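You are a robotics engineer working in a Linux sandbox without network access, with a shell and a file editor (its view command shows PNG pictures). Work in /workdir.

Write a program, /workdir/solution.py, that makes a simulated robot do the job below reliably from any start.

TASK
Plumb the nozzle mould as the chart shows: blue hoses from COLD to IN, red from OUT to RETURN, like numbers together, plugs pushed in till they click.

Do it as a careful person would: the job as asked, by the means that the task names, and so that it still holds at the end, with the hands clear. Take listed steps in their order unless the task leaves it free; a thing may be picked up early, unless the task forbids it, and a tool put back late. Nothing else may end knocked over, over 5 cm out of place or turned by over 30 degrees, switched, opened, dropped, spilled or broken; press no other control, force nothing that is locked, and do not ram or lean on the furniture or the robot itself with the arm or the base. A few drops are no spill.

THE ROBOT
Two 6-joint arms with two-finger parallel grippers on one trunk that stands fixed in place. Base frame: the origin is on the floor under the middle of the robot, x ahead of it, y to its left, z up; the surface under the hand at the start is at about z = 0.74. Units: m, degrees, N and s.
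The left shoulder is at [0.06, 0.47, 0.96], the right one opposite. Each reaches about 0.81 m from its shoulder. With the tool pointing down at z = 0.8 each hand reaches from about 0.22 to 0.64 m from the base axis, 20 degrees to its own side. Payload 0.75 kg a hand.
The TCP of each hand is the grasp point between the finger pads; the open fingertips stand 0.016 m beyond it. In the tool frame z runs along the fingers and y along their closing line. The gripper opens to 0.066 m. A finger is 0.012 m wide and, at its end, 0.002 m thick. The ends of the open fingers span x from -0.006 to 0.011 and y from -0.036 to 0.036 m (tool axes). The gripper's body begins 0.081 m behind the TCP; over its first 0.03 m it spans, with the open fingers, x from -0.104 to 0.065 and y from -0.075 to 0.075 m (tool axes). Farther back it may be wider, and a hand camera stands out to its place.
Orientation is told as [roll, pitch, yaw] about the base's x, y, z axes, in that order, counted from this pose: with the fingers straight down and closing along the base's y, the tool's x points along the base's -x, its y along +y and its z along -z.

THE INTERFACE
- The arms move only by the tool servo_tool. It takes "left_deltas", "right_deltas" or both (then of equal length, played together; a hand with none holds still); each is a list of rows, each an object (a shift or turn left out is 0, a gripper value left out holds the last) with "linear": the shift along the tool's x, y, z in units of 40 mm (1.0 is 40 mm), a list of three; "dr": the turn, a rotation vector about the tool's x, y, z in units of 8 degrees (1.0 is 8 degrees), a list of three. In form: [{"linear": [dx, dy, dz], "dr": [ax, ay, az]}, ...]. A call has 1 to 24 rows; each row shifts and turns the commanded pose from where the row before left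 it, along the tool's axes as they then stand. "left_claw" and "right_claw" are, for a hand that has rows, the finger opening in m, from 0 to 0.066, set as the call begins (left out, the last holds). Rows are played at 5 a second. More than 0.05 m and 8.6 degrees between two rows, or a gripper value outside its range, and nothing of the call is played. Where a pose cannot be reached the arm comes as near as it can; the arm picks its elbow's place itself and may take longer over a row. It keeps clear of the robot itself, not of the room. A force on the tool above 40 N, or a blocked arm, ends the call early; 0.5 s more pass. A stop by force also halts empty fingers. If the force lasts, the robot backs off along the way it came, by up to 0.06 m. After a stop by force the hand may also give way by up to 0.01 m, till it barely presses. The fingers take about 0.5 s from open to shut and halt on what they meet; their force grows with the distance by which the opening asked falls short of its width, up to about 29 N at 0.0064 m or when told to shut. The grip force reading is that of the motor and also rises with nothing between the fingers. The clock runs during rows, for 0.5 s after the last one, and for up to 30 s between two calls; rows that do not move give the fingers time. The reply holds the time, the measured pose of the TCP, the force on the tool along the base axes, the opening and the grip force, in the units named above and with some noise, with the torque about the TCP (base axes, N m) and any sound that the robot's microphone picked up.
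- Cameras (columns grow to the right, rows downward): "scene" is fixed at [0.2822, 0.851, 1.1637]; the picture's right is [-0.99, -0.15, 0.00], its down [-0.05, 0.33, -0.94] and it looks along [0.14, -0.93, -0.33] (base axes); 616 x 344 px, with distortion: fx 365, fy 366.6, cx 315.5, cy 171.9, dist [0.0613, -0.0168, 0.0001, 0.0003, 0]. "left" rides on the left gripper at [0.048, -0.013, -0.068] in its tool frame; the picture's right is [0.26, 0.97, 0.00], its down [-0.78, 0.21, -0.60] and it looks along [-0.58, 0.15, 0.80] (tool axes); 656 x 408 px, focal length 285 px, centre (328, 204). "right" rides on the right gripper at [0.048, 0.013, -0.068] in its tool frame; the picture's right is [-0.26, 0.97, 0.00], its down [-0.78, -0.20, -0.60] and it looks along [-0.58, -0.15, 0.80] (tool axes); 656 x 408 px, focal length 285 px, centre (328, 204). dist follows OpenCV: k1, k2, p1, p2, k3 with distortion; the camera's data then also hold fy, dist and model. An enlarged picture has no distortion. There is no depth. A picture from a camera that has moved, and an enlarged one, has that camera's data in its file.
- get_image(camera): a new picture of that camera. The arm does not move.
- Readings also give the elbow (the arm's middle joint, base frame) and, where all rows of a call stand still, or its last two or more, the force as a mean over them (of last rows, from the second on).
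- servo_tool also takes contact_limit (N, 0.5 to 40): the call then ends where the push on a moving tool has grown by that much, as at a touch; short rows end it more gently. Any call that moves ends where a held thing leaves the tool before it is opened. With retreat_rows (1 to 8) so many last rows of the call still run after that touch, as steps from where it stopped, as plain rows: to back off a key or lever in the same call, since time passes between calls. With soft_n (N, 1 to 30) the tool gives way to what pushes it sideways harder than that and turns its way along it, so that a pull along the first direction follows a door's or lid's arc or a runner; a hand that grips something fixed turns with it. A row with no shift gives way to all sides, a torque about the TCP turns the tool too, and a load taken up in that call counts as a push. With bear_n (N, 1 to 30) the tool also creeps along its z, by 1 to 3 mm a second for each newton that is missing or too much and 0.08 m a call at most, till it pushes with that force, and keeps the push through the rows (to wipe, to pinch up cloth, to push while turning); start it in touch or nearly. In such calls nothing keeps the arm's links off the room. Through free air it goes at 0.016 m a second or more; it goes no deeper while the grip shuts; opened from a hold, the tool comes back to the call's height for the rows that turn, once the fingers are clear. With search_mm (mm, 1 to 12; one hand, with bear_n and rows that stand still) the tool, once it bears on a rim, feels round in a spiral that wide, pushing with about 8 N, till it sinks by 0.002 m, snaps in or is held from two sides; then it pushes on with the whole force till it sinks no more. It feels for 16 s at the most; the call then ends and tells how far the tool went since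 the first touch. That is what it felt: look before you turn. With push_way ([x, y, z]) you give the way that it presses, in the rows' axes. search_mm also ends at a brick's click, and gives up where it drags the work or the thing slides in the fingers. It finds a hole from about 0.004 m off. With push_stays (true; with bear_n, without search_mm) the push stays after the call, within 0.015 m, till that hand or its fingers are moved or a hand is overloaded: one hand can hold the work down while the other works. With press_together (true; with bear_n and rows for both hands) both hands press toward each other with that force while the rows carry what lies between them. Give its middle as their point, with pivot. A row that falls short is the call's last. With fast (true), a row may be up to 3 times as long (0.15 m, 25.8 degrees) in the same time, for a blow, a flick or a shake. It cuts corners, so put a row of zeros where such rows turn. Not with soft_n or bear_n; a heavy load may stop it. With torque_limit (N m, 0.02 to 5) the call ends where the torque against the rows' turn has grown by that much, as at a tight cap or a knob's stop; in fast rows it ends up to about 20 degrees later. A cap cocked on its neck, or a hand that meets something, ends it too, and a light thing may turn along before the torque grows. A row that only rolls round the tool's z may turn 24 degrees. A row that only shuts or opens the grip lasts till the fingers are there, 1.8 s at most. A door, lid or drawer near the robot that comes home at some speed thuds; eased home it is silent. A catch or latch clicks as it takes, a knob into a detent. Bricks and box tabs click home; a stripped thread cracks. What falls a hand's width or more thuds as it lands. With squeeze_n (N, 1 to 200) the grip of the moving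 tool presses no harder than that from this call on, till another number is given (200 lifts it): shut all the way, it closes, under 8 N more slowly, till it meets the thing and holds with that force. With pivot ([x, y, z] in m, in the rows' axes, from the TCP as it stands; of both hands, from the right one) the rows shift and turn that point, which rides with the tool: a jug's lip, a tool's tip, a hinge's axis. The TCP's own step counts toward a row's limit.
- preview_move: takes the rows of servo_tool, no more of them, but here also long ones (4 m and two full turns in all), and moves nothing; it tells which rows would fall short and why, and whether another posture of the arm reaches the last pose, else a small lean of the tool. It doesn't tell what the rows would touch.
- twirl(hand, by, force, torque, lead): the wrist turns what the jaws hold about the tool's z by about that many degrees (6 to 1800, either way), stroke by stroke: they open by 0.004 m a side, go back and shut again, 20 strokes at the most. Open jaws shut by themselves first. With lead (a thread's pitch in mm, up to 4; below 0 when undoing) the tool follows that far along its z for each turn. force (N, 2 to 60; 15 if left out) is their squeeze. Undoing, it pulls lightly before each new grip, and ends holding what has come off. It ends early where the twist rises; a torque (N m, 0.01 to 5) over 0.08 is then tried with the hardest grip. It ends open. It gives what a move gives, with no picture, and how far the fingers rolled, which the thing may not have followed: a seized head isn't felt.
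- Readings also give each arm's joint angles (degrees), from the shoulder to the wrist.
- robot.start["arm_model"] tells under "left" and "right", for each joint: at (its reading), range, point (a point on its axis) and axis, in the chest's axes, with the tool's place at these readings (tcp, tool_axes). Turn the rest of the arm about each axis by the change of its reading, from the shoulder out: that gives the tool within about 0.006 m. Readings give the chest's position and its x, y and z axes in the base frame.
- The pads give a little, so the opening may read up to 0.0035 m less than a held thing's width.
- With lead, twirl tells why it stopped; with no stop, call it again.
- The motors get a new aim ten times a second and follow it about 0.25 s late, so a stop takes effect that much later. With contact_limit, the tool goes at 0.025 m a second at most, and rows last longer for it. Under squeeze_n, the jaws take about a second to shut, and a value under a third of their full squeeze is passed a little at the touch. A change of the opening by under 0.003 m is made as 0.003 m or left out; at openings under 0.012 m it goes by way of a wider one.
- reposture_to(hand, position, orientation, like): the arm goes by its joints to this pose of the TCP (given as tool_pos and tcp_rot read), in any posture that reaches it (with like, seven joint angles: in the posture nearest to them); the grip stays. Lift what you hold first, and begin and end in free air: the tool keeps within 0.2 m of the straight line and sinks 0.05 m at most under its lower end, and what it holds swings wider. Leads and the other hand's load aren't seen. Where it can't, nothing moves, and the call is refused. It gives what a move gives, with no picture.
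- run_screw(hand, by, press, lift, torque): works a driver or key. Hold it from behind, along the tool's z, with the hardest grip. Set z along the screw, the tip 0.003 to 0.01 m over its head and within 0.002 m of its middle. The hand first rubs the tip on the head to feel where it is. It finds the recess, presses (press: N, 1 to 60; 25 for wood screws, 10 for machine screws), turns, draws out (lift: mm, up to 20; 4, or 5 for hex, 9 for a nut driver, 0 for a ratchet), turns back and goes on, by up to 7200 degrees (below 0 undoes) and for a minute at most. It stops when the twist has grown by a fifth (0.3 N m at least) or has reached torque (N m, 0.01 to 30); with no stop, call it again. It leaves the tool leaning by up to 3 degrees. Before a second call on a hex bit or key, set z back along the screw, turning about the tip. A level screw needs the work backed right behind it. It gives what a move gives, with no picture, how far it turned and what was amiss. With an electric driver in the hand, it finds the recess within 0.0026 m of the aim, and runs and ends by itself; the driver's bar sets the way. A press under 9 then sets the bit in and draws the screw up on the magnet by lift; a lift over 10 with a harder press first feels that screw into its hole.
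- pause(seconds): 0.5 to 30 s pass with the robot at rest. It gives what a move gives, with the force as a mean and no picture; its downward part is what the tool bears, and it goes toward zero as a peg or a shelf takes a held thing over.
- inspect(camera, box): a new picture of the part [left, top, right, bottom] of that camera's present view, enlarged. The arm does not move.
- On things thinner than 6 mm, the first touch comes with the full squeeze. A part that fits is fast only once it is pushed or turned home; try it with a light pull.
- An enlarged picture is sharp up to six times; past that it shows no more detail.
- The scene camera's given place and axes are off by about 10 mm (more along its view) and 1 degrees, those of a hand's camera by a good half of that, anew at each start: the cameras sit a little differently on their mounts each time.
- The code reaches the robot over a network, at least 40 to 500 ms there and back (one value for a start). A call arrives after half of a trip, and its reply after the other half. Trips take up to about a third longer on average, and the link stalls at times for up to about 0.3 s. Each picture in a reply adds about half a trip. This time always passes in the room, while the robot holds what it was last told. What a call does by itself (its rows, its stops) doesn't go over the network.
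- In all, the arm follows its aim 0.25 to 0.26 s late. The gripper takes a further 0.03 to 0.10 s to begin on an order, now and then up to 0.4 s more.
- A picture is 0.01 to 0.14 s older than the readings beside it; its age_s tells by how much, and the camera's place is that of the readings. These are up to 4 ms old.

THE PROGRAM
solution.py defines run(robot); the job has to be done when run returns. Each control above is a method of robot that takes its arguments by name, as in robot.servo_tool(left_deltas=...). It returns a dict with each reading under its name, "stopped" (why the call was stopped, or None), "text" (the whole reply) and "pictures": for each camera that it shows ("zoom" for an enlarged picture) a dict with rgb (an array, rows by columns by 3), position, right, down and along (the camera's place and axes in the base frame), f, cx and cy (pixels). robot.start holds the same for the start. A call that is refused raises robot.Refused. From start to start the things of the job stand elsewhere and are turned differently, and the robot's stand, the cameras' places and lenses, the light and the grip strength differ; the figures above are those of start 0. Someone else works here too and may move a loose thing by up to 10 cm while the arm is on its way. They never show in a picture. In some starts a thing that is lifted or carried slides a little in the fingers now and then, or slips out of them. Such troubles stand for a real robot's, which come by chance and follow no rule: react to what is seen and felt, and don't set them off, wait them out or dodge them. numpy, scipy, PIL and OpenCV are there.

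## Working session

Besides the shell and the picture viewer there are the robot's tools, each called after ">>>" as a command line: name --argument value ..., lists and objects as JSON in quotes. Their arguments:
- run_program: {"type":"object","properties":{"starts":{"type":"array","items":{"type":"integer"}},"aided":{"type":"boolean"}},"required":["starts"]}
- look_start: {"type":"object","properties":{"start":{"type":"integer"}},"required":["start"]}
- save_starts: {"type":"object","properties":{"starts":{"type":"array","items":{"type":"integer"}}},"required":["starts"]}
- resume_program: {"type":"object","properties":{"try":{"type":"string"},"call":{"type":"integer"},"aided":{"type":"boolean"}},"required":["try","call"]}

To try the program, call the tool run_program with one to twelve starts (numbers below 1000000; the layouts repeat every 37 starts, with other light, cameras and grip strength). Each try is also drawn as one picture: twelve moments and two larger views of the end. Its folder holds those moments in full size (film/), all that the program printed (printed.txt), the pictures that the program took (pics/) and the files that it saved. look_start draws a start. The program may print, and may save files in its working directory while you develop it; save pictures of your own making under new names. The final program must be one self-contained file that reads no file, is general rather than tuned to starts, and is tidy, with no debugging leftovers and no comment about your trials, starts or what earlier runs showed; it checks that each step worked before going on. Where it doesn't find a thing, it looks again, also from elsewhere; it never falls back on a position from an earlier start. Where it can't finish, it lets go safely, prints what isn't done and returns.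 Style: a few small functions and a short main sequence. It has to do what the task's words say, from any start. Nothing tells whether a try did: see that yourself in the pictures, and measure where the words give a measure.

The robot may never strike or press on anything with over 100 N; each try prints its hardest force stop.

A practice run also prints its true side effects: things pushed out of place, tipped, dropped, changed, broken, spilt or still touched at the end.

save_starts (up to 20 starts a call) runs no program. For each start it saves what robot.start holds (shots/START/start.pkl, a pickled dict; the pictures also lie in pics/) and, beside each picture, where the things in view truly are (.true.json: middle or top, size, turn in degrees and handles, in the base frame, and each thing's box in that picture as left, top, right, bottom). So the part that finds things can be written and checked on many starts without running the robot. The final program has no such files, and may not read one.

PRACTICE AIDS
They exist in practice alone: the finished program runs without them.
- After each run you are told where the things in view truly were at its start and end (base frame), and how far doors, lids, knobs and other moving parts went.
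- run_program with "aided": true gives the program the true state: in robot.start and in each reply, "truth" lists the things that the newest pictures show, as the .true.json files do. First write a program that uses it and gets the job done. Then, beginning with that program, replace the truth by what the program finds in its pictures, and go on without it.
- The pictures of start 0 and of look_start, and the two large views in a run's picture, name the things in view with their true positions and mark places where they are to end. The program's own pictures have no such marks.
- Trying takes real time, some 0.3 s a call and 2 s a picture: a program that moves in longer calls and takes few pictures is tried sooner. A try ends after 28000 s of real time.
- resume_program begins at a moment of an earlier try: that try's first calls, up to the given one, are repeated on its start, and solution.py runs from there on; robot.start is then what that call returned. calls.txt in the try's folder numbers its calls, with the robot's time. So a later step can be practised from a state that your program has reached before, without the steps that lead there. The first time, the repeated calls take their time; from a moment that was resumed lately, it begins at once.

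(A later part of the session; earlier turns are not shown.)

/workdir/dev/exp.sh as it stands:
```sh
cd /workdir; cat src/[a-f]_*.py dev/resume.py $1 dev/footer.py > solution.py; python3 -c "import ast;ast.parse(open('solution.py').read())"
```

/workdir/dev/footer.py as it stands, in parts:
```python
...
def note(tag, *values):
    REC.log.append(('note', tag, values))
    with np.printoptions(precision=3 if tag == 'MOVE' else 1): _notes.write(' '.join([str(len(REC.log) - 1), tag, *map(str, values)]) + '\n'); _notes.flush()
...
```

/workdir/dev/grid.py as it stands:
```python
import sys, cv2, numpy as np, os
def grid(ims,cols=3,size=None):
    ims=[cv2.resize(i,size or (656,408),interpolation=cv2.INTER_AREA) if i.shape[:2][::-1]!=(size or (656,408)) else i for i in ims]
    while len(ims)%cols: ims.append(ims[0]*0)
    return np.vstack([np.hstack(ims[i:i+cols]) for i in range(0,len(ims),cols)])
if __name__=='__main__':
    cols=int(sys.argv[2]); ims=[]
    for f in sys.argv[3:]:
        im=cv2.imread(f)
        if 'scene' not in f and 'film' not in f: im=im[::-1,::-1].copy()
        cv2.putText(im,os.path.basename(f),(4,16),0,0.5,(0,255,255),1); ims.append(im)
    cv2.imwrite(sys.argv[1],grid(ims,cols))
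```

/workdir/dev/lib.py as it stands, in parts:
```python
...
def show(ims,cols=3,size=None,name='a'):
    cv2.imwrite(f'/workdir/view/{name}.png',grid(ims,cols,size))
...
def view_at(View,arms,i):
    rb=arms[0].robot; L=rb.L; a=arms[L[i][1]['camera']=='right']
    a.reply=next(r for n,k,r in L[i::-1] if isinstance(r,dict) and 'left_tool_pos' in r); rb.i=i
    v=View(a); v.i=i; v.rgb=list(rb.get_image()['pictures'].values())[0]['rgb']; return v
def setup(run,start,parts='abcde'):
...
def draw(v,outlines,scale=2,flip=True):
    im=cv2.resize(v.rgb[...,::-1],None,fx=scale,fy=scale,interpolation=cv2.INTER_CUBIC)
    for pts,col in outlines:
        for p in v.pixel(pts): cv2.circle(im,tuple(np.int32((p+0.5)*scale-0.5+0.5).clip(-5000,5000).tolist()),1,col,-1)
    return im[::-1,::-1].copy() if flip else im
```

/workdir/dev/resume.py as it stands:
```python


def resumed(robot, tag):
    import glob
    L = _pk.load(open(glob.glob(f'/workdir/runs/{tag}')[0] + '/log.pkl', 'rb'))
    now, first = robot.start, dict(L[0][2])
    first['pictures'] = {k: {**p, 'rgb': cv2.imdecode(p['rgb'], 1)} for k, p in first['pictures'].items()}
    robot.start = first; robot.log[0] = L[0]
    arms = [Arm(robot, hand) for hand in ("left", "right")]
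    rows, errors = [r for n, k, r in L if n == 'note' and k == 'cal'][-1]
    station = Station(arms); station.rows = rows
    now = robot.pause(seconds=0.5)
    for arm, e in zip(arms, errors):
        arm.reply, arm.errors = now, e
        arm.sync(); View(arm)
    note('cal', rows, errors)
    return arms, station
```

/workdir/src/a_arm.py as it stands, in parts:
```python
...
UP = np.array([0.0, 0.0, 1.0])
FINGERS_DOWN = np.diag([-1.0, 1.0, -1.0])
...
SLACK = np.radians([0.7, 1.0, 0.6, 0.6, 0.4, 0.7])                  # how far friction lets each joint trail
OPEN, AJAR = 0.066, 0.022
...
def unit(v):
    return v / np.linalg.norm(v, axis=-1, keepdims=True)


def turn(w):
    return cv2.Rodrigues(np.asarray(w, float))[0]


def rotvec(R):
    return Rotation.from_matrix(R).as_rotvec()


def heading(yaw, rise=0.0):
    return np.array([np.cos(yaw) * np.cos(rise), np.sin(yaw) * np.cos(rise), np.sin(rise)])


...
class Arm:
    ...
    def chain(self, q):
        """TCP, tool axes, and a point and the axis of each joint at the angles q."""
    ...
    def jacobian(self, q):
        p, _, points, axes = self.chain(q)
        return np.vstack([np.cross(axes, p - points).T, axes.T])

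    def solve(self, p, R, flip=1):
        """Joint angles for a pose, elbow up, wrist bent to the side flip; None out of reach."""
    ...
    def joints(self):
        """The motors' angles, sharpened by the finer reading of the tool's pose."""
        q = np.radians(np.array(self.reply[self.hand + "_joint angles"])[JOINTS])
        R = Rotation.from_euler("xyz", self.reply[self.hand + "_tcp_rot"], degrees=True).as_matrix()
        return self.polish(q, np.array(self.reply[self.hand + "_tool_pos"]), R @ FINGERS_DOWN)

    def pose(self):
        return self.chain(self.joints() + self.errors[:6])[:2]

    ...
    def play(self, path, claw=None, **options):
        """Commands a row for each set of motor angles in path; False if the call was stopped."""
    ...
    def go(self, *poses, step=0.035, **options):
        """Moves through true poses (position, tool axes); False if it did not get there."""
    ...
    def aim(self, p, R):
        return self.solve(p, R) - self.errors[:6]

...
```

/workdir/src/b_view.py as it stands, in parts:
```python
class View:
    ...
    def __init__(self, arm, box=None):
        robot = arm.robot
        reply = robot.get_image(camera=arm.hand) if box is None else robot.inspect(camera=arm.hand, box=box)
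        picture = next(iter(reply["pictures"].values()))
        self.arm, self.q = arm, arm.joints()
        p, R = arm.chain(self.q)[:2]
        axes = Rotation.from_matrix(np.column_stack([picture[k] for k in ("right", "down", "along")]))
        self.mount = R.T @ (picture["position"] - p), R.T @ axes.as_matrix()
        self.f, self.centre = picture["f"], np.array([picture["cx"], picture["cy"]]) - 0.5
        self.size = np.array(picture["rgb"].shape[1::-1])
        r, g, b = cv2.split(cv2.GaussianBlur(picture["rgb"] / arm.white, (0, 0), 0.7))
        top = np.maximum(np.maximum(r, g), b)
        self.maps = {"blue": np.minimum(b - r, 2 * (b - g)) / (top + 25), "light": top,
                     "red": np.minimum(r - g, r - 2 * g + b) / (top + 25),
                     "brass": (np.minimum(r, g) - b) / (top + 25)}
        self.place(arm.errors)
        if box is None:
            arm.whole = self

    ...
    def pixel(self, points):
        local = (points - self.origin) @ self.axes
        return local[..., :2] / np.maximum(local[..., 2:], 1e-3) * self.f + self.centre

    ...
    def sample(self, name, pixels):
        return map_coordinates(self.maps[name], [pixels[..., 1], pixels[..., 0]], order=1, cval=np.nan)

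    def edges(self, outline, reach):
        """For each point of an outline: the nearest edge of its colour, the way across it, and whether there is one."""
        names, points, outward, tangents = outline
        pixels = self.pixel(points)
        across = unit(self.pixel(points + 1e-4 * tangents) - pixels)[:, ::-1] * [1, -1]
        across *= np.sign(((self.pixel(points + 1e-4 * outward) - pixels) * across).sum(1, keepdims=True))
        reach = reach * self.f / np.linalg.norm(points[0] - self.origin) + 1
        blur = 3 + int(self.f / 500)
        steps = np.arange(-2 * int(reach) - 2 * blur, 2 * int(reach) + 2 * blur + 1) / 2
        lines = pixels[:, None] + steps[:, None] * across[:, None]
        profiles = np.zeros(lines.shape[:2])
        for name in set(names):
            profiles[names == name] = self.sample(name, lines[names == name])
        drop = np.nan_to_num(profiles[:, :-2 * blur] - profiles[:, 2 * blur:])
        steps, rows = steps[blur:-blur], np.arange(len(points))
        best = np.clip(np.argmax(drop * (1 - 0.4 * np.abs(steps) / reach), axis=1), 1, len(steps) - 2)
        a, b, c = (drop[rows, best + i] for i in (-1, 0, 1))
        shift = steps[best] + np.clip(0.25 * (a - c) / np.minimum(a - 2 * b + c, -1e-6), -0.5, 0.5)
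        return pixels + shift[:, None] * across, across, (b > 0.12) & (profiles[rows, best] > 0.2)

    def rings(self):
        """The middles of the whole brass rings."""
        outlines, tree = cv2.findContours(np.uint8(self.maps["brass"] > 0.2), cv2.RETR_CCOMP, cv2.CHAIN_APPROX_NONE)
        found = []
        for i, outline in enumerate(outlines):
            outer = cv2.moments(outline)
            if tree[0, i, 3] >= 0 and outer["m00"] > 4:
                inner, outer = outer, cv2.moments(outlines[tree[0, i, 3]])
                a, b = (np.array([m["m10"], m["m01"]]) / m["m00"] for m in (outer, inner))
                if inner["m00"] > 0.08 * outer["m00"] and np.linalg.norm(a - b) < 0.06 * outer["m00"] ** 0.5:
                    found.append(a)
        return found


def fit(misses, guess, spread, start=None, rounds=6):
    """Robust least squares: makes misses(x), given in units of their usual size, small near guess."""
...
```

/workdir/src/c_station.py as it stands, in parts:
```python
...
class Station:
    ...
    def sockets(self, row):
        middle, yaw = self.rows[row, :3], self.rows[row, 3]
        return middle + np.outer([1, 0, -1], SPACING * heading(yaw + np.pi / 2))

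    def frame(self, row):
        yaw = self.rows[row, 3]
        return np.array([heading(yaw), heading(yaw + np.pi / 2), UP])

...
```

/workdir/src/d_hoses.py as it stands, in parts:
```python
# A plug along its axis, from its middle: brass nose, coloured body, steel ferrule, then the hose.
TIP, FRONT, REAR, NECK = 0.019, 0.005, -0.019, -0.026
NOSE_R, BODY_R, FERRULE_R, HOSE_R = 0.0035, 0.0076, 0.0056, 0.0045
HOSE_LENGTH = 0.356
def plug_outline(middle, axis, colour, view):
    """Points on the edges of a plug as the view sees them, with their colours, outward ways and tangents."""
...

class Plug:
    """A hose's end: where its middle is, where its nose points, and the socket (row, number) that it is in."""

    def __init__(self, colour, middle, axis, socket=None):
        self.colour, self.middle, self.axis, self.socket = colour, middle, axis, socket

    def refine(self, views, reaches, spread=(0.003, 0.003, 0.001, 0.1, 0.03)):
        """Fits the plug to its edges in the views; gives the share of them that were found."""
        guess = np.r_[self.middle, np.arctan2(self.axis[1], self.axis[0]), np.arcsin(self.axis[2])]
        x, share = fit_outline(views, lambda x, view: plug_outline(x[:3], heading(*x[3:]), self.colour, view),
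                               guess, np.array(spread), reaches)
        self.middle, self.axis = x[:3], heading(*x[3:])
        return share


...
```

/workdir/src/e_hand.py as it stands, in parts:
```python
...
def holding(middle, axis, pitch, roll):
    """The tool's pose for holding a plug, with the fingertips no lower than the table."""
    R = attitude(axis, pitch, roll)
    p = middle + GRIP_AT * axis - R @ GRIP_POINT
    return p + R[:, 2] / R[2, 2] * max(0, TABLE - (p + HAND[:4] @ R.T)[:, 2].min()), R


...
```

View /workdir/view/a.png

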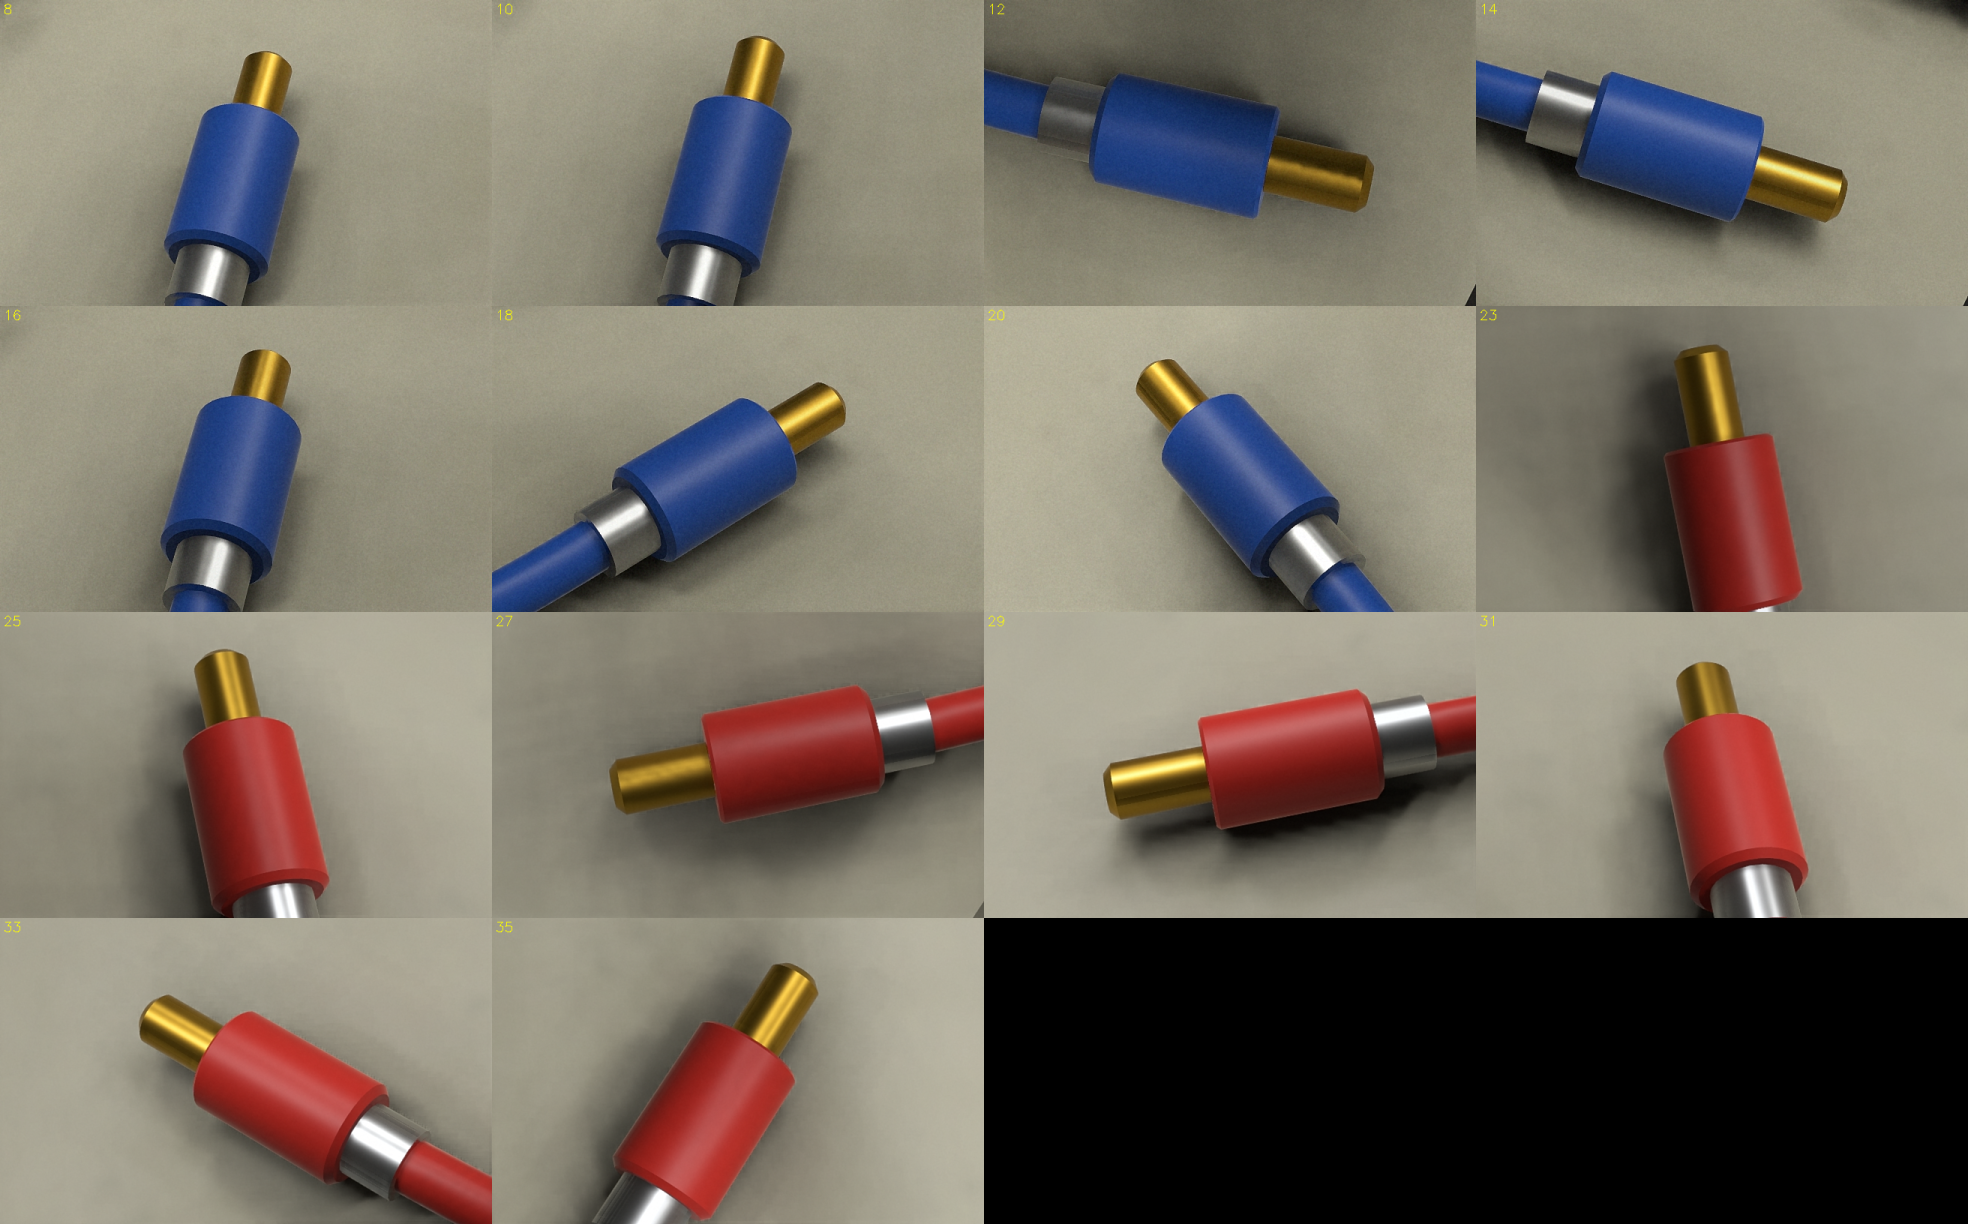

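```bash
cd /workdir; python3 - <<'EOF'
s=open('src/b_view.py').read()
old=s[s.index("        best = np.clip(np.argmax(drop"):s.index("    def rings(self)")]
new='''        best = np.argmax(drop * (1 - 0.4 * np.abs(steps) / reach), axis=1)
        found = (drop[rows, best] > 0.12) & (profiles[rows, best] > 0.2)
        pixels = pixels + steps[best, None] * across
        lines = pixels[:, None] + np.linspace(-0.7, 0.7, 11)[:, None] * blur * across[:, None]
        colours = np.nan_to_num(np.stack([self.sample(channel, lines) for channel in "rgb"], axis=2))
        colours -= colours[:, -1:]
        inside = (colours * colours[:, :1]).sum(2) / ((colours[:, :1] ** 2).sum(2) + 1)
        return pixels + 1.54 * blur * (inside.clip(0, 1).mean(1, keepdims=True) - 0.5) * across, across, found

'''
s=s.replace(old,new).replace('''"light": top,
''','''"light": top, "r": r, "g": g, "b": b,
''')
open('src/b_view.py','w').write(s)
EOF
cd dev; cat > t10.py <<'EOF'
from lib import *
ns,L,arms,st=setup(17,0); globals().update(ns)
def outline(middle,axis,colour,view,d):
    RN,RB,RF,tipc,front,rear,neck=d
    eye = view.origin - middle
    near = unit(eye - (eye @ axis) * axis)
    side, parts = np.cross(axis, near), []
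    for name, radius, ends in ("brass", RN, (0.012, 0.0165)), (colour, RB, (-0.016, 0.003)):
        for sign in 1, -1:
            c=radius/(eye@near); out = sign * side*np.sqrt(1-c*c) + near * c
            parts += [(name, middle + s * axis + radius * out, out, axis) for s in np.linspace(*ends, 7)]
    behind=(eye@axis+0.019)/(eye@near)
    for name, radius, s, way in (("brass", RN, tipc, 1), (colour, RB, front, 1),(colour, RF, rear, -1), (colour, RF, neck, 1)):
        for angle in np.linspace(-0.9, 0.9, 7):
            out = np.cos(angle) * near + np.sin(angle) * side
            parts.append((name, middle + s * axis + radius * out, way * axis, np.cross(axis, out)))
    return [np.array(column) for column in zip(*parts)]
ims=[]
for col,idx,mid,yaw in (('blue',[8,10,16,18,20,12,14],[0.4092,-0.0224,0.748],-40),('red',[31,33,35,25,27,29],[0.296,-0.083,0.748],46)):
    V=[view_at(View,arms,i) for i in idx]; base=[v.centre.copy() for v in V]
    d0=np.array([0.0038,0.008,0.006,0.018,0.0045,-0.019,-0.026])
    x=np.r_[mid,np.radians(yaw),0,d0,np.zeros(2*len(V))]; g=x.copy()
    sp=np.r_[0.004,0.004,0.002,0.1,0.03,[0.001,0.001,0.001,0.001,0.001,1e-6,0.001],np.full(2*len(V),4.)]
    def setv(x):
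        for k,v in enumerate(V): v.centre=base[k]+x[12+2*k:14+2*k]
    for reach in (0.004,0.003,0.002,0.001,0.0007,0.0007):
        setv(x); F=[v.edges(outline(x[:3],heading(*x[3:5]),col,v,x[5:12]),reach) for v in V]
        for v,f in zip(V,F):
            e=v.origin-x[:3]; a=heading(*x[3:5]); el=np.degrees(np.arccos(-unit(e)@a)); v.el=el
            if el>62: f[2][28:35]=False
            if el>75: f[2][35:]=False
        def mis(x):
            setv(x); return [((v.pixel(outline(x[:3],heading(*x[3:5]),col,v,x[5:12])[1])-e)*a).sum(1)*ok for v,(e,a,ok) in zip(V,F)]
        x=fit(lambda x:np.concatenate(mis(x)),g,sp,x,3)
    print(col,x[:5],x[5:12]*1e3,x[12:].round(1))
    for v,m,f in zip(V,mis(x),F):
        print(round(v.el),np.median(m.reshape(8,7),1).round(1),f[2].reshape(8,7).sum(1))
        im=draw(v,[(outline(x[:3],heading(*x[3:5]),col,v,x[5:12])[1],(0,255,0))],1); ims.append(im)
show(ims[:3]+ims[7:10],3)
EOF
python3 t10.py
```

```text
blue [ 0.4099 -0.0228  0.7479 -0.7078 -0.0004] [  3.908    7.909    5.5794  18.0695   4.8338 -19.     -26.9712] [ 0.3 -1.1 -1.5  0.1  2.2 -2.3  0.6  2.3 -1.8 -1.8 -0.3 -1.6 -0.5  2.8]
59 [0.  0.1 0.2 0.5 0.3 0.3 0.1 0. ] [7 7 7 7 7 7 7 6]
65 [0.1 0.1 0.1 0.3 0.  0.2 0.2 0. ] [7 7 7 7 0 7 7 4]
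52 [-0.1  0.1  0.4  0.2  0.   0.1 -0.1 -0.2] [7 7 7 7 7 7 7 6]
66 [ 0.2 -0.  -1.2 -0.4  0.  -0.6  0.   0. ] [7 7 7 7 0 7 7 6]
62 [-0.  -0.2 -0.2  0.1  0.1  0.4 -0.1  0. ] [7 7 7 7 7 7 7 6]
94 [0.1 0.  0.3 0.3 0.  0.  0.  0. ] [7 7 7 7 0 0 0 0]
85 [-0.  -0.4 -1.2 -0.6  0.   0.   0.   0. ] [7 7 7 7 0 0 0 0]
red [ 0.2946 -0.0836  0.7474  0.7949  0.0086] [  3.8856   7.9276   5.5653  17.8649   4.6773 -19.     -27.0615] [ 0.7  0.  -0.2  0.8  1.9 -1.  -1.9  0.3  0.9  3.  -0.8  2.3]
55 [-0.2 -0.2 -0.1 -1.4 -0.   0.2 -0.   0. ] [7 7 7 7 7 7 7 1]
68 [ 0.2 -0.2  0.3  1.   0.   0.2  0.   0. ] [7 7 7 7 0 7 7 5]
78 [0.4 0.1 0.4 1.1 0.  0.  0.  0. ] [7 7 7 7 0 0 0 0]
65 [-0.1  0.1 -0.3 -1.2  0.   0.1  0.1  0. ] [7 7 7 7 0 7 7 0]
93 [0.1 0.2 0.1 0.1 0.  0.  0.  0. ] [7 7 7 7 0 0 0 0]
92 [-0.5 -0.2 -0.7 -0.8  0.   0.   0.   0. ] [7 7 7 7 0 0 0 0]
```

View /workdir/view/a.png

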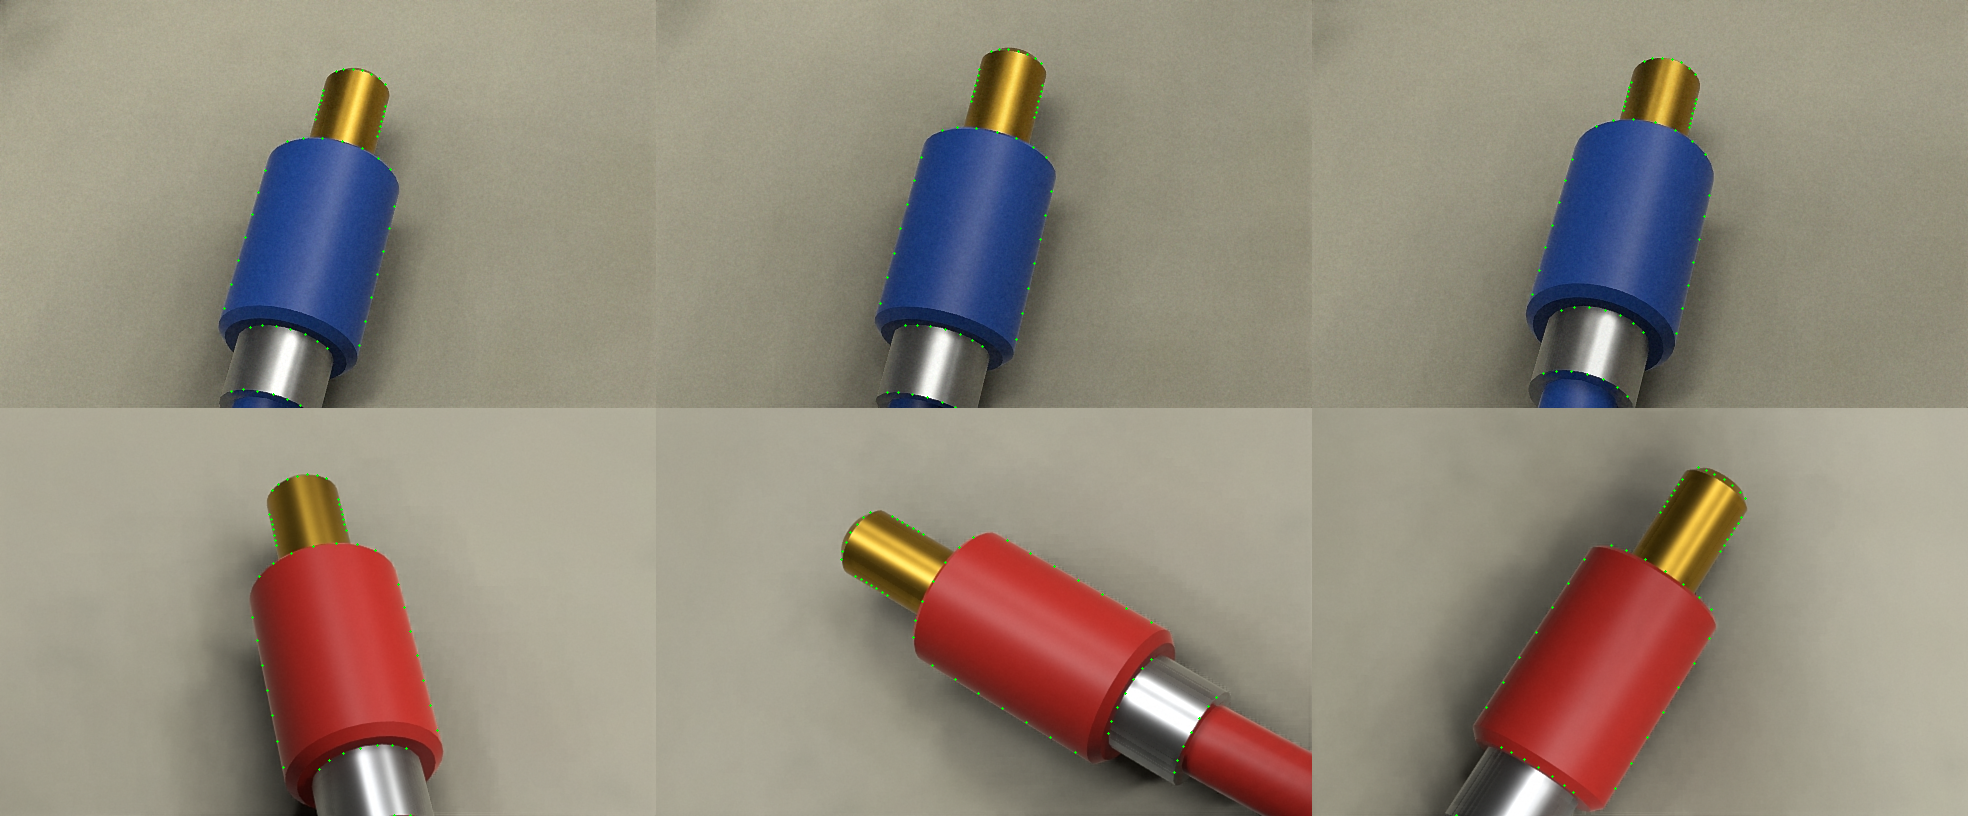

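```bash
cd /workdir; python3 - <<'EOF'
s=open('src/d_hoses.py').read()
s=s.replace("0.019, 0.005, -0.019, -0.026","0.019, 0.005, -0.019, -0.027").replace("0.0035, 0.0076, 0.0056, 0.0045","0.0039, 0.0079, 0.0056, 0.0045")
old=s[s.index('    for name, radius, ends in ("brass"'):s.index("class Plug:")]
new='''    for name, radius, ends in ("brass", NOSE_R, (0.013, TIP - 0.0015)), (colour, BODY_R, (REAR + 0.002, FRONT - 0.001)):
        for sign in 1, -1:
            out = unit(sign * side + near * radius / (eye @ near))
            parts += [(name, middle + s * axis + radius * out, out, axis) for s in np.linspace(*ends, 7)]
    for name, radius, s, way in (("brass", NOSE_R, TIP - 0.001, 1), (colour, BODY_R, FRONT - 0.0003, 1),
                                 (colour, FERRULE_R, REAR, -1), (colour, FERRULE_R, NECK, 1)):
        half = -1 if s > 0 and eye @ axis > s else 1
        for angle in np.linspace(-0.9, 0.9, 7):
            out = half * np.cos(angle) * near + np.sin(angle) * side
            parts.append((name, middle + s * axis + radius * out, way * axis, np.cross(axis, out)))
    return [np.array(column) for column in zip(*parts)]


'''
s=s.replace(old,new)
open('src/d_hoses.py','w').write(s)
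EOF
cd dev; cat > t9.py <<'EOF'
from lib import *
ns,L,arms,st=setup(16,0); globals().update(ns)
ims=[]
for i in (74,153,236):
    v=view_at(View,arms,i); _,_,(share,d,mid,ax)=L[i+1]
    P=Plug('blue',mid-d/1e3,ax); s=P.refine([v],(0.005,0.002,0.001),(0.003,0.003,0.002,0.1,0.05)); print(s,P.middle,P.axis)
    if i==74:
        arms[0].reply=L[82][2]; p,R=arms[0].pose(); held=R.T@(P.middle-p),R.T@P.axis; print('held',held)
for i in (86,99,112,121):
    v=view_at(View,arms,i); p,R=arms[0].pose(); print(L[i][1], 'tip',(p+R@(held[0]+TIP*held[1])-st.sockets(1)[0])*1e3)
    P=Plug('blue',p+R@held[0],R@held[1]); s=P.refine([v],(0.004, 0.002, 0.001), (0.002, 0.002, 0.0015, 0.03, 0.08))
    held=R.T@(P.middle-p),R.T@P.axis; print(s,held, (P.middle+TIP*P.axis-st.sockets(1)[0])*1e3,P.axis)
    ims.append(draw(v,[(plug_outline(P.middle,P.axis,'blue',v)[1],(0,255,0)),(st.sockets(1),(0,0,255))],1))
show(ims,2)
EOF
python3 t9.py
```

```text
0.75 [ 0.512  -0.0028  0.7477] [ 0.7721 -0.6355 -0.004 ]
held (array([-0.0117, -0.0003,  0.0187]), array([-0.8412,  0.002 ,  0.5407]))
0.8214285714285714 [ 0.495  -0.0235  0.7481] [ 0.7489 -0.6627 -0.0058]
0.9464285714285714 [ 0.4098 -0.0229  0.7482] [ 0.7601 -0.6498 -0.0025]
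{'camera': 'left', 'box': [181, 163, 421, 312]} tip [-20.5936   5.6026 -25.1754]
0.44642857142857145 (array([-0.0145, -0.0001,  0.0209]), array([-0.826 ,  0.0035,  0.5636])) [-17.0758   5.8153 -26.0515] [ 0.9997  0.0028 -0.0223]
{'camera': 'left', 'box': [179, 161, 419, 310]} tip [-20.4833   6.2408 -24.4221]
0.5357142857142857 (array([-0.0172,  0.0002,  0.022 ]), array([-0.8858, -0.0054,  0.464 ])) [-17.7002   6.2312 -21.5968] [ 0.9956 -0.0159  0.0924]
{'camera': 'left', 'box': [181, 162, 421, 311]} tip [-19.6735   5.3127 -24.0917]
0.5892857142857143 (array([-0.0174,  0.001 ,  0.0214]), array([-0.9244, -0.0089,  0.3813])) [-19.8199   5.9792 -21.7947] [ 0.9963 -0.016   0.0844]
{'camera': 'left', 'box': [181, 163, 421, 312]} tip [-20.6231   6.1843 -24.4628]
0.6428571428571429 (array([-0.0171,  0.0006,  0.0196]), array([-0.948 , -0.009 ,  0.3182])) [-21.5982   5.7237 -21.5781] [ 0.9976 -0.0136  0.0673]
```

View /workdir/view/a.png

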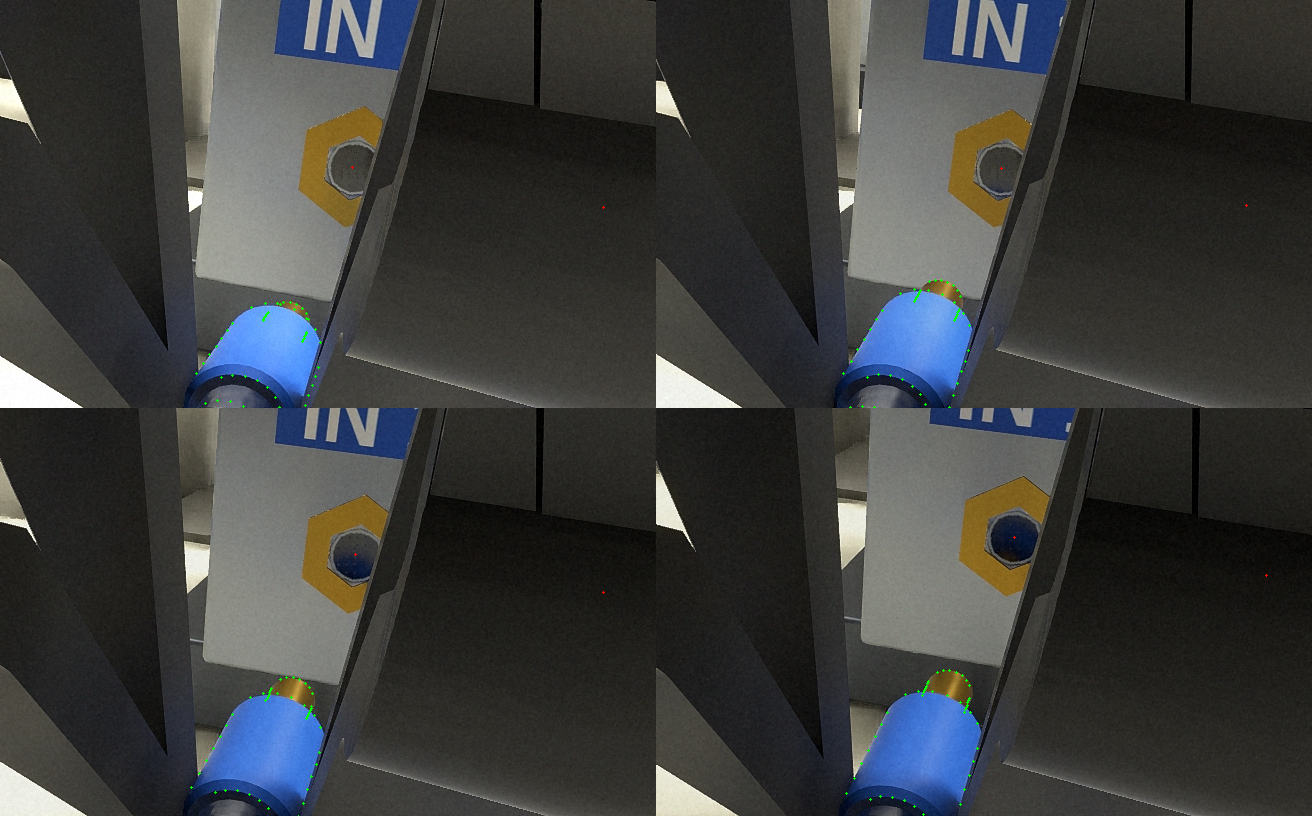

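```bash
cd /workdir; cat > dev/exp7.py <<'EOF'
def run(robot):
    arms, station = resumed(robot, '016_start0')
    axis = station.frame(1)[0]
    for arm, socket, pitch in (arms[0], (1, 0), 25), (arms[0], (0, 1), 25), (arms[1], (3, 1), 25):
        place = station.sockets(socket[0])[socket[1]]
        p, R = holding(place - 0.04 * axis + 0.02 * UP, axis, pitch, 0)
        arm.go((p + 0.05 * UP, R), claw=AJAR)
        goal = arm.aim(p, R)
        rates = np.linalg.solve(arm.jacobian(goal), np.r_[axis, 0, 0, 0])
        drag = np.sign(rates) * SLACK
        note('rates', np.degrees(rates) / 100)
        for name, back, shares in (('5', 0.012 * rates + 2.2 * drag, np.linspace(1, 0, 6)), ('20', 0.012 * rates + 2.2 * drag, np.linspace(1, 0, 20)),
                ('dec', 0.012 * rates + 2.2 * drag, np.linspace(1, 0, 14) ** 2), ('dec3', 0.012 * rates + 2.2 * drag, np.linspace(1, 0, 20) ** 3),
                ('plain', 0.03 * rates, np.linspace(1, 0, 16) ** 2), ('rev', -0.012 * rates - 2.2 * drag, np.linspace(1, 0, 14) ** 2)):
            offs, lags = [], []
            for _ in range(7):
                arm.play([goal - back] * 2 + [goal - s * back for s in shares[1:]])
                offs.append((arm.pose()[0] - p) * 1e3); lags.append(np.degrees(goal - arm.joints()) * 10)
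            note(name, np.mean(offs, 0), 'sd', np.std(offs, 0) * 10, 'lag', np.mean(lags, 0), np.std(lags, 0))
        arm.go((p + 0.05 * UP, R))
EOF
sh dev/exp.sh dev/exp7.py
```

```text
(no output)
```

>>> resume_program --try "016_start0" --call 59

```text
start 0: the program ran to its end; ended at 659 s after 137 calls; force stops 0; side effects: none; picture: runs/018_start0/film.png
truly, at the start (base frame, m): blue hose middle [0.428, 0.173, 0.748]; blue hose plug middle [0.467, 0.358, 0.748], turned -41.0 degrees; blue hose plug middle [0.512, 0.002, 0.748], turned -129.0 degrees; blue hose middle [0.341, 0.155, 0.745]; blue hose plug middle [0.404, 0.332, 0.748], turned -48.0 degrees; blue hose plug middle [0.41, -0.019, 0.748], turned -130.0 degrees; blue hose middle [0.436, 0.157, 0.745]; blue hose plug middle [0.509, 0.33, 0.748], turned -50.0 degrees; blue hose plug middle [0.496, -0.019, 0.748], turned -131.0 degrees; red hose middle [0.246, -0.261, 0.743]; red hose plug middle [0.296, -0.081, 0.748], turned -44.0 degrees; red hose plug middle [0.327, -0.43, 0.748], turned -126.0 degrees; red hose middle [0.441, -0.351, 0.745]; red hose plug middle [0.489, -0.17, 0.748], turned -43.0 degrees; red hose plug middle [0.525, -0.519, 0.748], turned -124.0 degrees; red hose middle [0.385, -0.277, 0.747]
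truly, at the end (base frame, m): blue hose middle [0.428, 0.173, 0.748]; blue hose plug middle [0.467, 0.358, 0.748], turned -41.0 degrees; blue hose plug middle [0.512, 0.002, 0.748], turned -129.0 degrees; blue hose middle [0.341, 0.155, 0.745]; blue hose plug middle [0.404, 0.332, 0.748], turned -48.0 degrees; blue hose plug middle [0.41, -0.019, 0.748], turned -130.0 degrees; blue hose middle [0.436, 0.157, 0.745]; blue hose plug middle [0.509, 0.33, 0.748], turned -50.0 degrees; blue hose plug middle [0.496, -0.019, 0.748], turned -131.0 degrees; red hose middle [0.246, -0.261, 0.743]; red hose plug middle [0.296, -0.081, 0.748], turned -44.0 degrees; red hose plug middle [0.327, -0.43, 0.748], turned -126.0 degrees; red hose middle [0.441, -0.351, 0.745]; red hose plug middle [0.489, -0.17, 0.748], turned -43.0 degrees; red hose plug middle [0.525, -0.519, 0.748], turned -124.0 degrees; red hose middle [0.385, -0.277, 0.747]
calls 160 real 147 cpu 1
```

```bash
cd /workdir; tail -n +5 runs/018_start0/notes.txt
```

```text
8 rates [-0.8  1.5 -3.   0.5  1.1 -1.5]
16 5 [-4.3  2.8 -8.9] sd [7.  4.1 5.3] lag [ -1.3  -3.1 -10.2   0.4   2.7  -3.9] [0.5 1.8 4.  1.3 2.7 1.6]
24 20 [ -0.6   2.9 -10.8] sd [17.8  6.6 11.9] lag [ 1.8 -9.6 -1.3 -1.   2.4  2. ] [1.7 3.1 4.4 1.7 2.9 2.2]
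32 dec [  2.2   3.5 -11.7] sd [6.8 7.5 4.6] lag [  4.4 -13.6   4.7  -2.4   1.2   3. ] [0.8 2.2 4.7 1.6 3.4 1.4]
40 dec3 [  1.7   3.2 -11.6] sd [5.2 5.7 2.3] lag [  4.2 -13.2   4.2  -3.2   1.4   4.3] [1.  1.5 2.9 2.2 2.4 2.4]
48 plain [  1.6   3.6 -12.2] sd [7.8 6.2 5. ] lag [  4.4 -13.8   4.8  -4.1   0.3   4.9] [0.9 1.4 2.5 0.5 1.  1.6]
56 rev [  2.1   8.2 -28.3] sd [8.4 6.3 6.5] lag [  8.2 -32.3  11.4  -7.1  -2.1   8.8] [0.9 2.  4.1 2.1 2.8 2.5]
59 rates [-0.7  1.2 -2.2  1.1  0.7 -1.8]
67 5 [ 0.5  3.8 -9.7] sd [5.6 6.8 6.6] lag [  6.9 -12.2   1.6 -11.1   5.   15.9] [0.9 1.7 2.4 1.9 1.8 2.6]
75 20 [-1.8  4.6 -9.2] sd [8.3 3.7 4.7] lag [  6.3  -8.6  -3.6 -10.7   5.5  14.9] [0.5 1.4 2.2 1.8 1.4 1.9]
83 dec [-1.8  5.4 -9.1] sd [4.6 9.  5. ] lag [ 7.  -7.6 -5.3 -9.   6.8 17.6] [1.1 0.6 1.3 1.9 1.8 2. ]
91 dec3 [-0.9  4.8 -8.4] sd [3.4 4.  3. ] lag [  6.9  -8.5  -1.7 -11.5   3.5  20.1] [0.6 0.8 1.1 1.5 1.3 2.3]
99 plain [-1.1  4.6 -8.5] sd [2.5 4.3 4.3] lag [  6.8  -8.8  -0.7 -14.    1.9  25.1] [0.4 0.7 0.8 1.  0.8 1.5]
107 rev [ -0.4   7.7 -18.1] sd [6.  3.  4.9] lag [ 10.  -23.5   5.5 -15.3  -1.2  25.1] [0.7 0.6 1.1 2.8 1.2 2.6]
110 rates [-0.4  1.3 -2.3  1.5  0.9 -1.9]
118 5 [-6.4  0.1 -4.8] sd [5.1 3.6 3.7] lag [-2.8 -0.6 -9.4  5.4  1.2 -4.9] [1.  1.1 1.2 3.6 1.5 3.7]
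126 20 [-5.9 -2.  -5.2] sd [ 5.6 11.2  2.6] lag [ 0.3 -1.5 -8.7  3.   0.8  2.5] [1.9 0.8 1.4 7.1 2.1 7.8]
134 dec [-4.9 -3.7 -4.1] sd [4.1 4.4 8.1] lag [ 2.3 -0.6 -7.4  4.5 -1.1  5.5] [1.  1.  0.7 7.1 0.9 8. ]
142 dec3 [-5.2 -3.6 -3.9] sd [4.3 6.3 5.5] lag [ 2.4  0.1 -8.1  2.5 -0.7  7.6] [1.2 0.7 1.4 7.4 2.  7.2]
150 plain [-5.1 -3.7 -4.1] sd [7.  5.6 4.7] lag [ 2.2 -0.1 -8.7  6.6  0.9  3.1] [0.7 1.3 1.6 1.2 0.9 1.3]
158 rev [ -3.4  -6.4 -12. ] sd [7.  4.5 6.1] lag [  6.6 -15.7   1.2  -1.8  -4.4  13.9] [0.7 1.1 2.  5.1 1.8 4.7]
```

```bash
cd /workdir/dev; cat > t11.py <<'EOF'
from lib import *
ns,L,arms,st=setup(18,0); globals().update(ns)
np.set_printoptions(precision=1)
a=arms[0]; ref=None
for i in list(range(9,48)):
    n,k,r=L[i]
    if n!='servo_tool': continue
    a.reply=r; q=a.joints(); p=a.pose()[0]
    if ref is None: ref=q,p
    print(i,len(k['left_deltas']),np.degrees(q-ref[0])*10,(p-ref[1])*1e3,r['left_ft_force'],r['time_s'],r.get('text','')[:100])
EOF
python3 t11.py
```

```text
9 7 [0. 0. 0. 0. 0. 0.] [0. 0. 0.] [-5.5, 5.8, 3.1] 132.8 
10 7 [ 0.4  1.7 -0.6 -1.8 -0.9  0.9] [ 0.2 -0.2 -1.2] [-10.4, 11.2, 1.8] 135.1 
11 7 [-0.2  4.5 -8.   2.4  5.  -2.7] [ 0.7 -0.9 -0.7] [-9.9, 10.7, 1.6] 137.4 
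12 7 [-1.2  3.3 -5.4  0.8  1.5 -2.2] [ 1.7 -0.2 -0.5] [-10.2, 11.0, 2.1] 139.8 
13 7 [-0.1  2.3 -1.8 -0.5 -0.  -0.5] [ 0.4 -0.1 -1.3] [-9.6, 10.7, 1.5] 142.2 
14 7 [ -0.6   6.1 -12.    1.6   7.1  -4.3] [ 1.9 -1.1 -0.1] [-10.0, 11.5, 2.8] 144.4 
15 7 [-0.3  2.6 -4.9 -0.1  1.2 -1.9] [ 1.3 -0.8  0.1] [-10.3, 11.2, 1.7] 146.9 
17 21 [ -2.2   5.8 -10.6   4.    2.3  -8.6] [ 2.9 -1.2 -0.5] [-11.7, 11.1, 2.4] 152.0 
18 21 [ -1.4   6.3 -10.    1.8   3.9  -4.4] [ 2.2 -0.7 -1.3] [-9.8, 11.6, 1.5] 157.1 
19 21 [ -2.4   7.1 -10.3   1.1   0.1  -7.5] [ 3.7 -0.9 -1.7] [-10.1, 11.6, 1.7] 162.2 
20 21 [ -2.9  12.3 -18.8   1.    6.5  -8. ] [ 5.  -0.9 -2.6] [-11.2, 11.5, 1.4] 167.3 
21 21 [ -2.9  11.2 -14.8  -0.1   2.5  -6.5] [ 4.8 -0.6 -3.3] [-10.1, 11.8, 2.0] 172.4 
22 21 [-4.8  8.8 -9.5 -0.  -3.3 -5.5] [ 5.7  0.7 -3.5] [-10.0, 11.4, 3.1] 177.5 
23 21 [ -6.8  14.8 -21.2   4.3   3.7 -11.7] [ 8.   0.4 -4. ] [-9.6, 11.2, 1.4] 182.7 
25 15 [ -5.8  15.8 -24.5   2.8   6.8  -9.6] [ 7.9 -0.3 -3.2] [-10.3, 11.7, 2.8] 186.6 
26 15 [ -6.9  14.1 -21.6   5.6   3.5  -9.1] [ 8.  -0.1 -3.2] [-10.3, 12.1, 1.6] 190.5 
27 15 [ -6.5  14.3 -22.    4.8   5.1  -7.5] [ 7.8  0.1 -3.1] [-2.9, 1.6, 2.3] 194.4 
28 15 [ -6.5   9.5 -12.8   2.8  -0.1  -8.6] [ 6.8  1.4 -2.9] [-8.8, 8.4, 2.4] 198.3 
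29 15 [ -6.1  14.7 -23.    2.9   6.  -10.8] [ 8.   0.  -2.9] [-7.8, 9.0, 2.3] 202.2 
30 15 [ -6.2  10.5 -11.7   0.2  -3.   -6.1] [ 7.   1.3 -4.1] [-10.5, 11.6, 2.2] 206.2 
31 15 [ -4.3  15.  -21.6   2.9   5.9  -7.7] [ 6.1 -0.8 -4. ] [-10.1, 10.9, 2.6] 210.0 
33 21 [ -5.7  16.4 -25.5   4.7   8.6  -9.8] [ 7.4 -0.4 -3.6] [-11.5, 11.7, 2.2] 215.1 
34 21 [ -5.7  13.1 -18.3   2.4   1.1  -9.1] [ 7.3 -0.2 -3.5] [-10.0, 10.8, 1.3] 220.2 
35 21 [ -6.4  11.9 -17.5   4.    1.2  -9.9] [ 7.3  0.2 -2.9] [-9.3, 10.9, 2.2] 225.3 
36 21 [ -6.6  12.3 -18.    5.1   3.7 -11.7] [ 7.   0.8 -3.3] [-6.4, 6.1, 1.8] 230.5 
37 21 [ -3.5  13.2 -19.    0.8   4.1  -6.4] [ 5.8 -1.  -3.2] [-7.4, 9.2, 2.4] 235.6 
38 21 [ -5.6  11.3 -15.7   2.7   1.5  -7.2] [ 6.5  0.5 -3.2] [-7.4, 8.0, 3.1] 240.8 
39 21 [ -6.7  12.8 -19.7   8.4   2.7 -14.1] [ 7.  -0.4 -3.1] [-5.5, 5.4, 1.9] 245.9 
41 17 [ -5.3  12.3 -16.1   4.1   2.7  -8.4] [ 5.7  0.4 -4.2] [-9.4, 11.3, 3.0] 250.2 
42 17 [ -4.9  14.5 -20.8   4.7   5.1  -9.2] [ 6.1 -0.6 -4. ] [-9.9, 12.7, 3.0] 254.5 
43 17 [ -5.6  12.3 -17.5   4.5   3.9  -9.4] [ 6.2  0.4 -3.5] [-10.3, 12.4, 1.3] 258.8 
44 17 [ -5.7  16.  -23.    5.    5.5 -10.3] [ 7.  -0.5 -4.4] [-9.7, 12.2, 1.4] 263.1 
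45 17 [ -6.3  14.  -19.3   4.7   3.7 -10.2] [ 7.   0.5 -4.3] [-8.1, 8.9, 1.0] 267.4 
46 17 [ -7.2  12.  -17.7   5.    3.8 -11.3] [ 7.4  1.4 -3.1] [-10.2, 11.4, 1.7] 271.7 
47 17 [ -7.2  14.8 -23.    5.8   5.8 -13.5] [ 8.2  0.4 -3.2] [-10.7, 11.0, 2.0] 276.0 
```

```bash
cd /workdir/dev; cat > t11.py <<'EOF'
from lib import *
ns,L,arms,st=setup(18,0); globals().update(ns)
np.set_printoptions(precision=2)
def sim(ql,qr,base=False):
    out=[]
    for a in arms:
        p=R=None; D=[]
        for i,(n,k,r) in enumerate(L):
            if n=='reposture_to' and k['hand']==a.hand:
                p=np.array(k['position']); R=Rotation.from_euler('xyz',k['orientation'],degrees=True).as_matrix()@FINGERS_DOWN
            if n=='servo_tool' and a.hand+'_deltas' in k:
                for row in k[a.hand+'_deltas']:
                    d=np.array(row['linear'])*40; w=np.array(row['dr'])*8
                    if base: d=R@d; w=R@w
                    if ql: d=np.round(d/ql)*ql
                    if qr: w=np.round(w/qr)*qr
                    if base: p=p+d/1e3; R=turn(np.radians(w))@R
                    else: p=p+R@d/1e3; R=R@turn(np.radians(w))
                a.reply=r; pm,Rm=a.chain(a.joints())[:2]
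                if L[i-1][0]!='note' or 1: D.append((i,np.r_[(p-pm)*1e3,np.degrees(rotvec(R@Rm.T))]))
        out+=D
    out=dict(out); res=[]
    for lo,hi in((9,47),(60,98),(111,149)):
        res.append(np.std([out[i] for i in range(lo,hi+1) if i in out],0))
    return np.mean(res,0),np.mean([out[i] for i in range(92,99)],0)
for base in 0,1:
  for ql in 0,0.04,0.1,0.4: print(base,ql,*sim(ql,0,base))
for qr in 0.008,0.01,0.08,0.1: print(qr,*sim(0,qr))
EOF
python3 t11.py
```

```text
0 0 [1.46 1.03 0.92 0.17 0.13 0.18] [ 1.24 -4.47  8.4  -0.44 -1.28  0.75]
0 0.04 [1.76 1.11 1.15 0.17 0.13 0.18] [-2.79 -3.61 10.76 -0.44 -1.28  0.75]
0 0.1 [0.51 0.6  0.5  0.17 0.13 0.18] [ 5.7  -1.16  7.21 -0.44 -1.28  0.75]
0 0.4 [ 9.74 11.05  6.4   0.17  0.13  0.18] [-50.43 -59.19 -18.86  -0.44  -1.28   0.75]
1 0 [1.46 1.03 0.92 0.17 0.13 0.18] [ 1.24 -4.47  8.4  -0.44 -1.28  0.75]
1 0.04 [1.52 1.15 0.98 0.17 0.13 0.18] [ 2.39 -5.29  8.81 -0.44 -1.28  0.75]
1 0.1 [1.46 0.84 1.49 0.17 0.13 0.18] [-0.41 -3.87  4.27 -0.44 -1.28  0.75]
1 0.4 [ 4.9  10.68  5.33  0.17  0.13  0.18] [  2.59 -52.97  -0.43  -0.44  -1.28   0.75]
0.008 [1.46 1.04 0.92 0.19 0.14 0.21] [ 2.81 -4.62  8.77 -0.35 -1.58 -0.09]
0.01 [1.47 1.04 0.91 0.12 0.11 0.13] [ 0.69 -4.54  7.57 -0.5  -0.86  0.22]
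0.08 [1.39 0.99 1.02 0.63 1.08 1.72] [ 9.04 -4.75  9.28 -2.27 -7.6   2.6 ]
0.1 [1.54 0.91 0.98 1.3  0.52 2.05] [ 7.1  -4.94 13.91  5.95 -1.08 -4.08]
```

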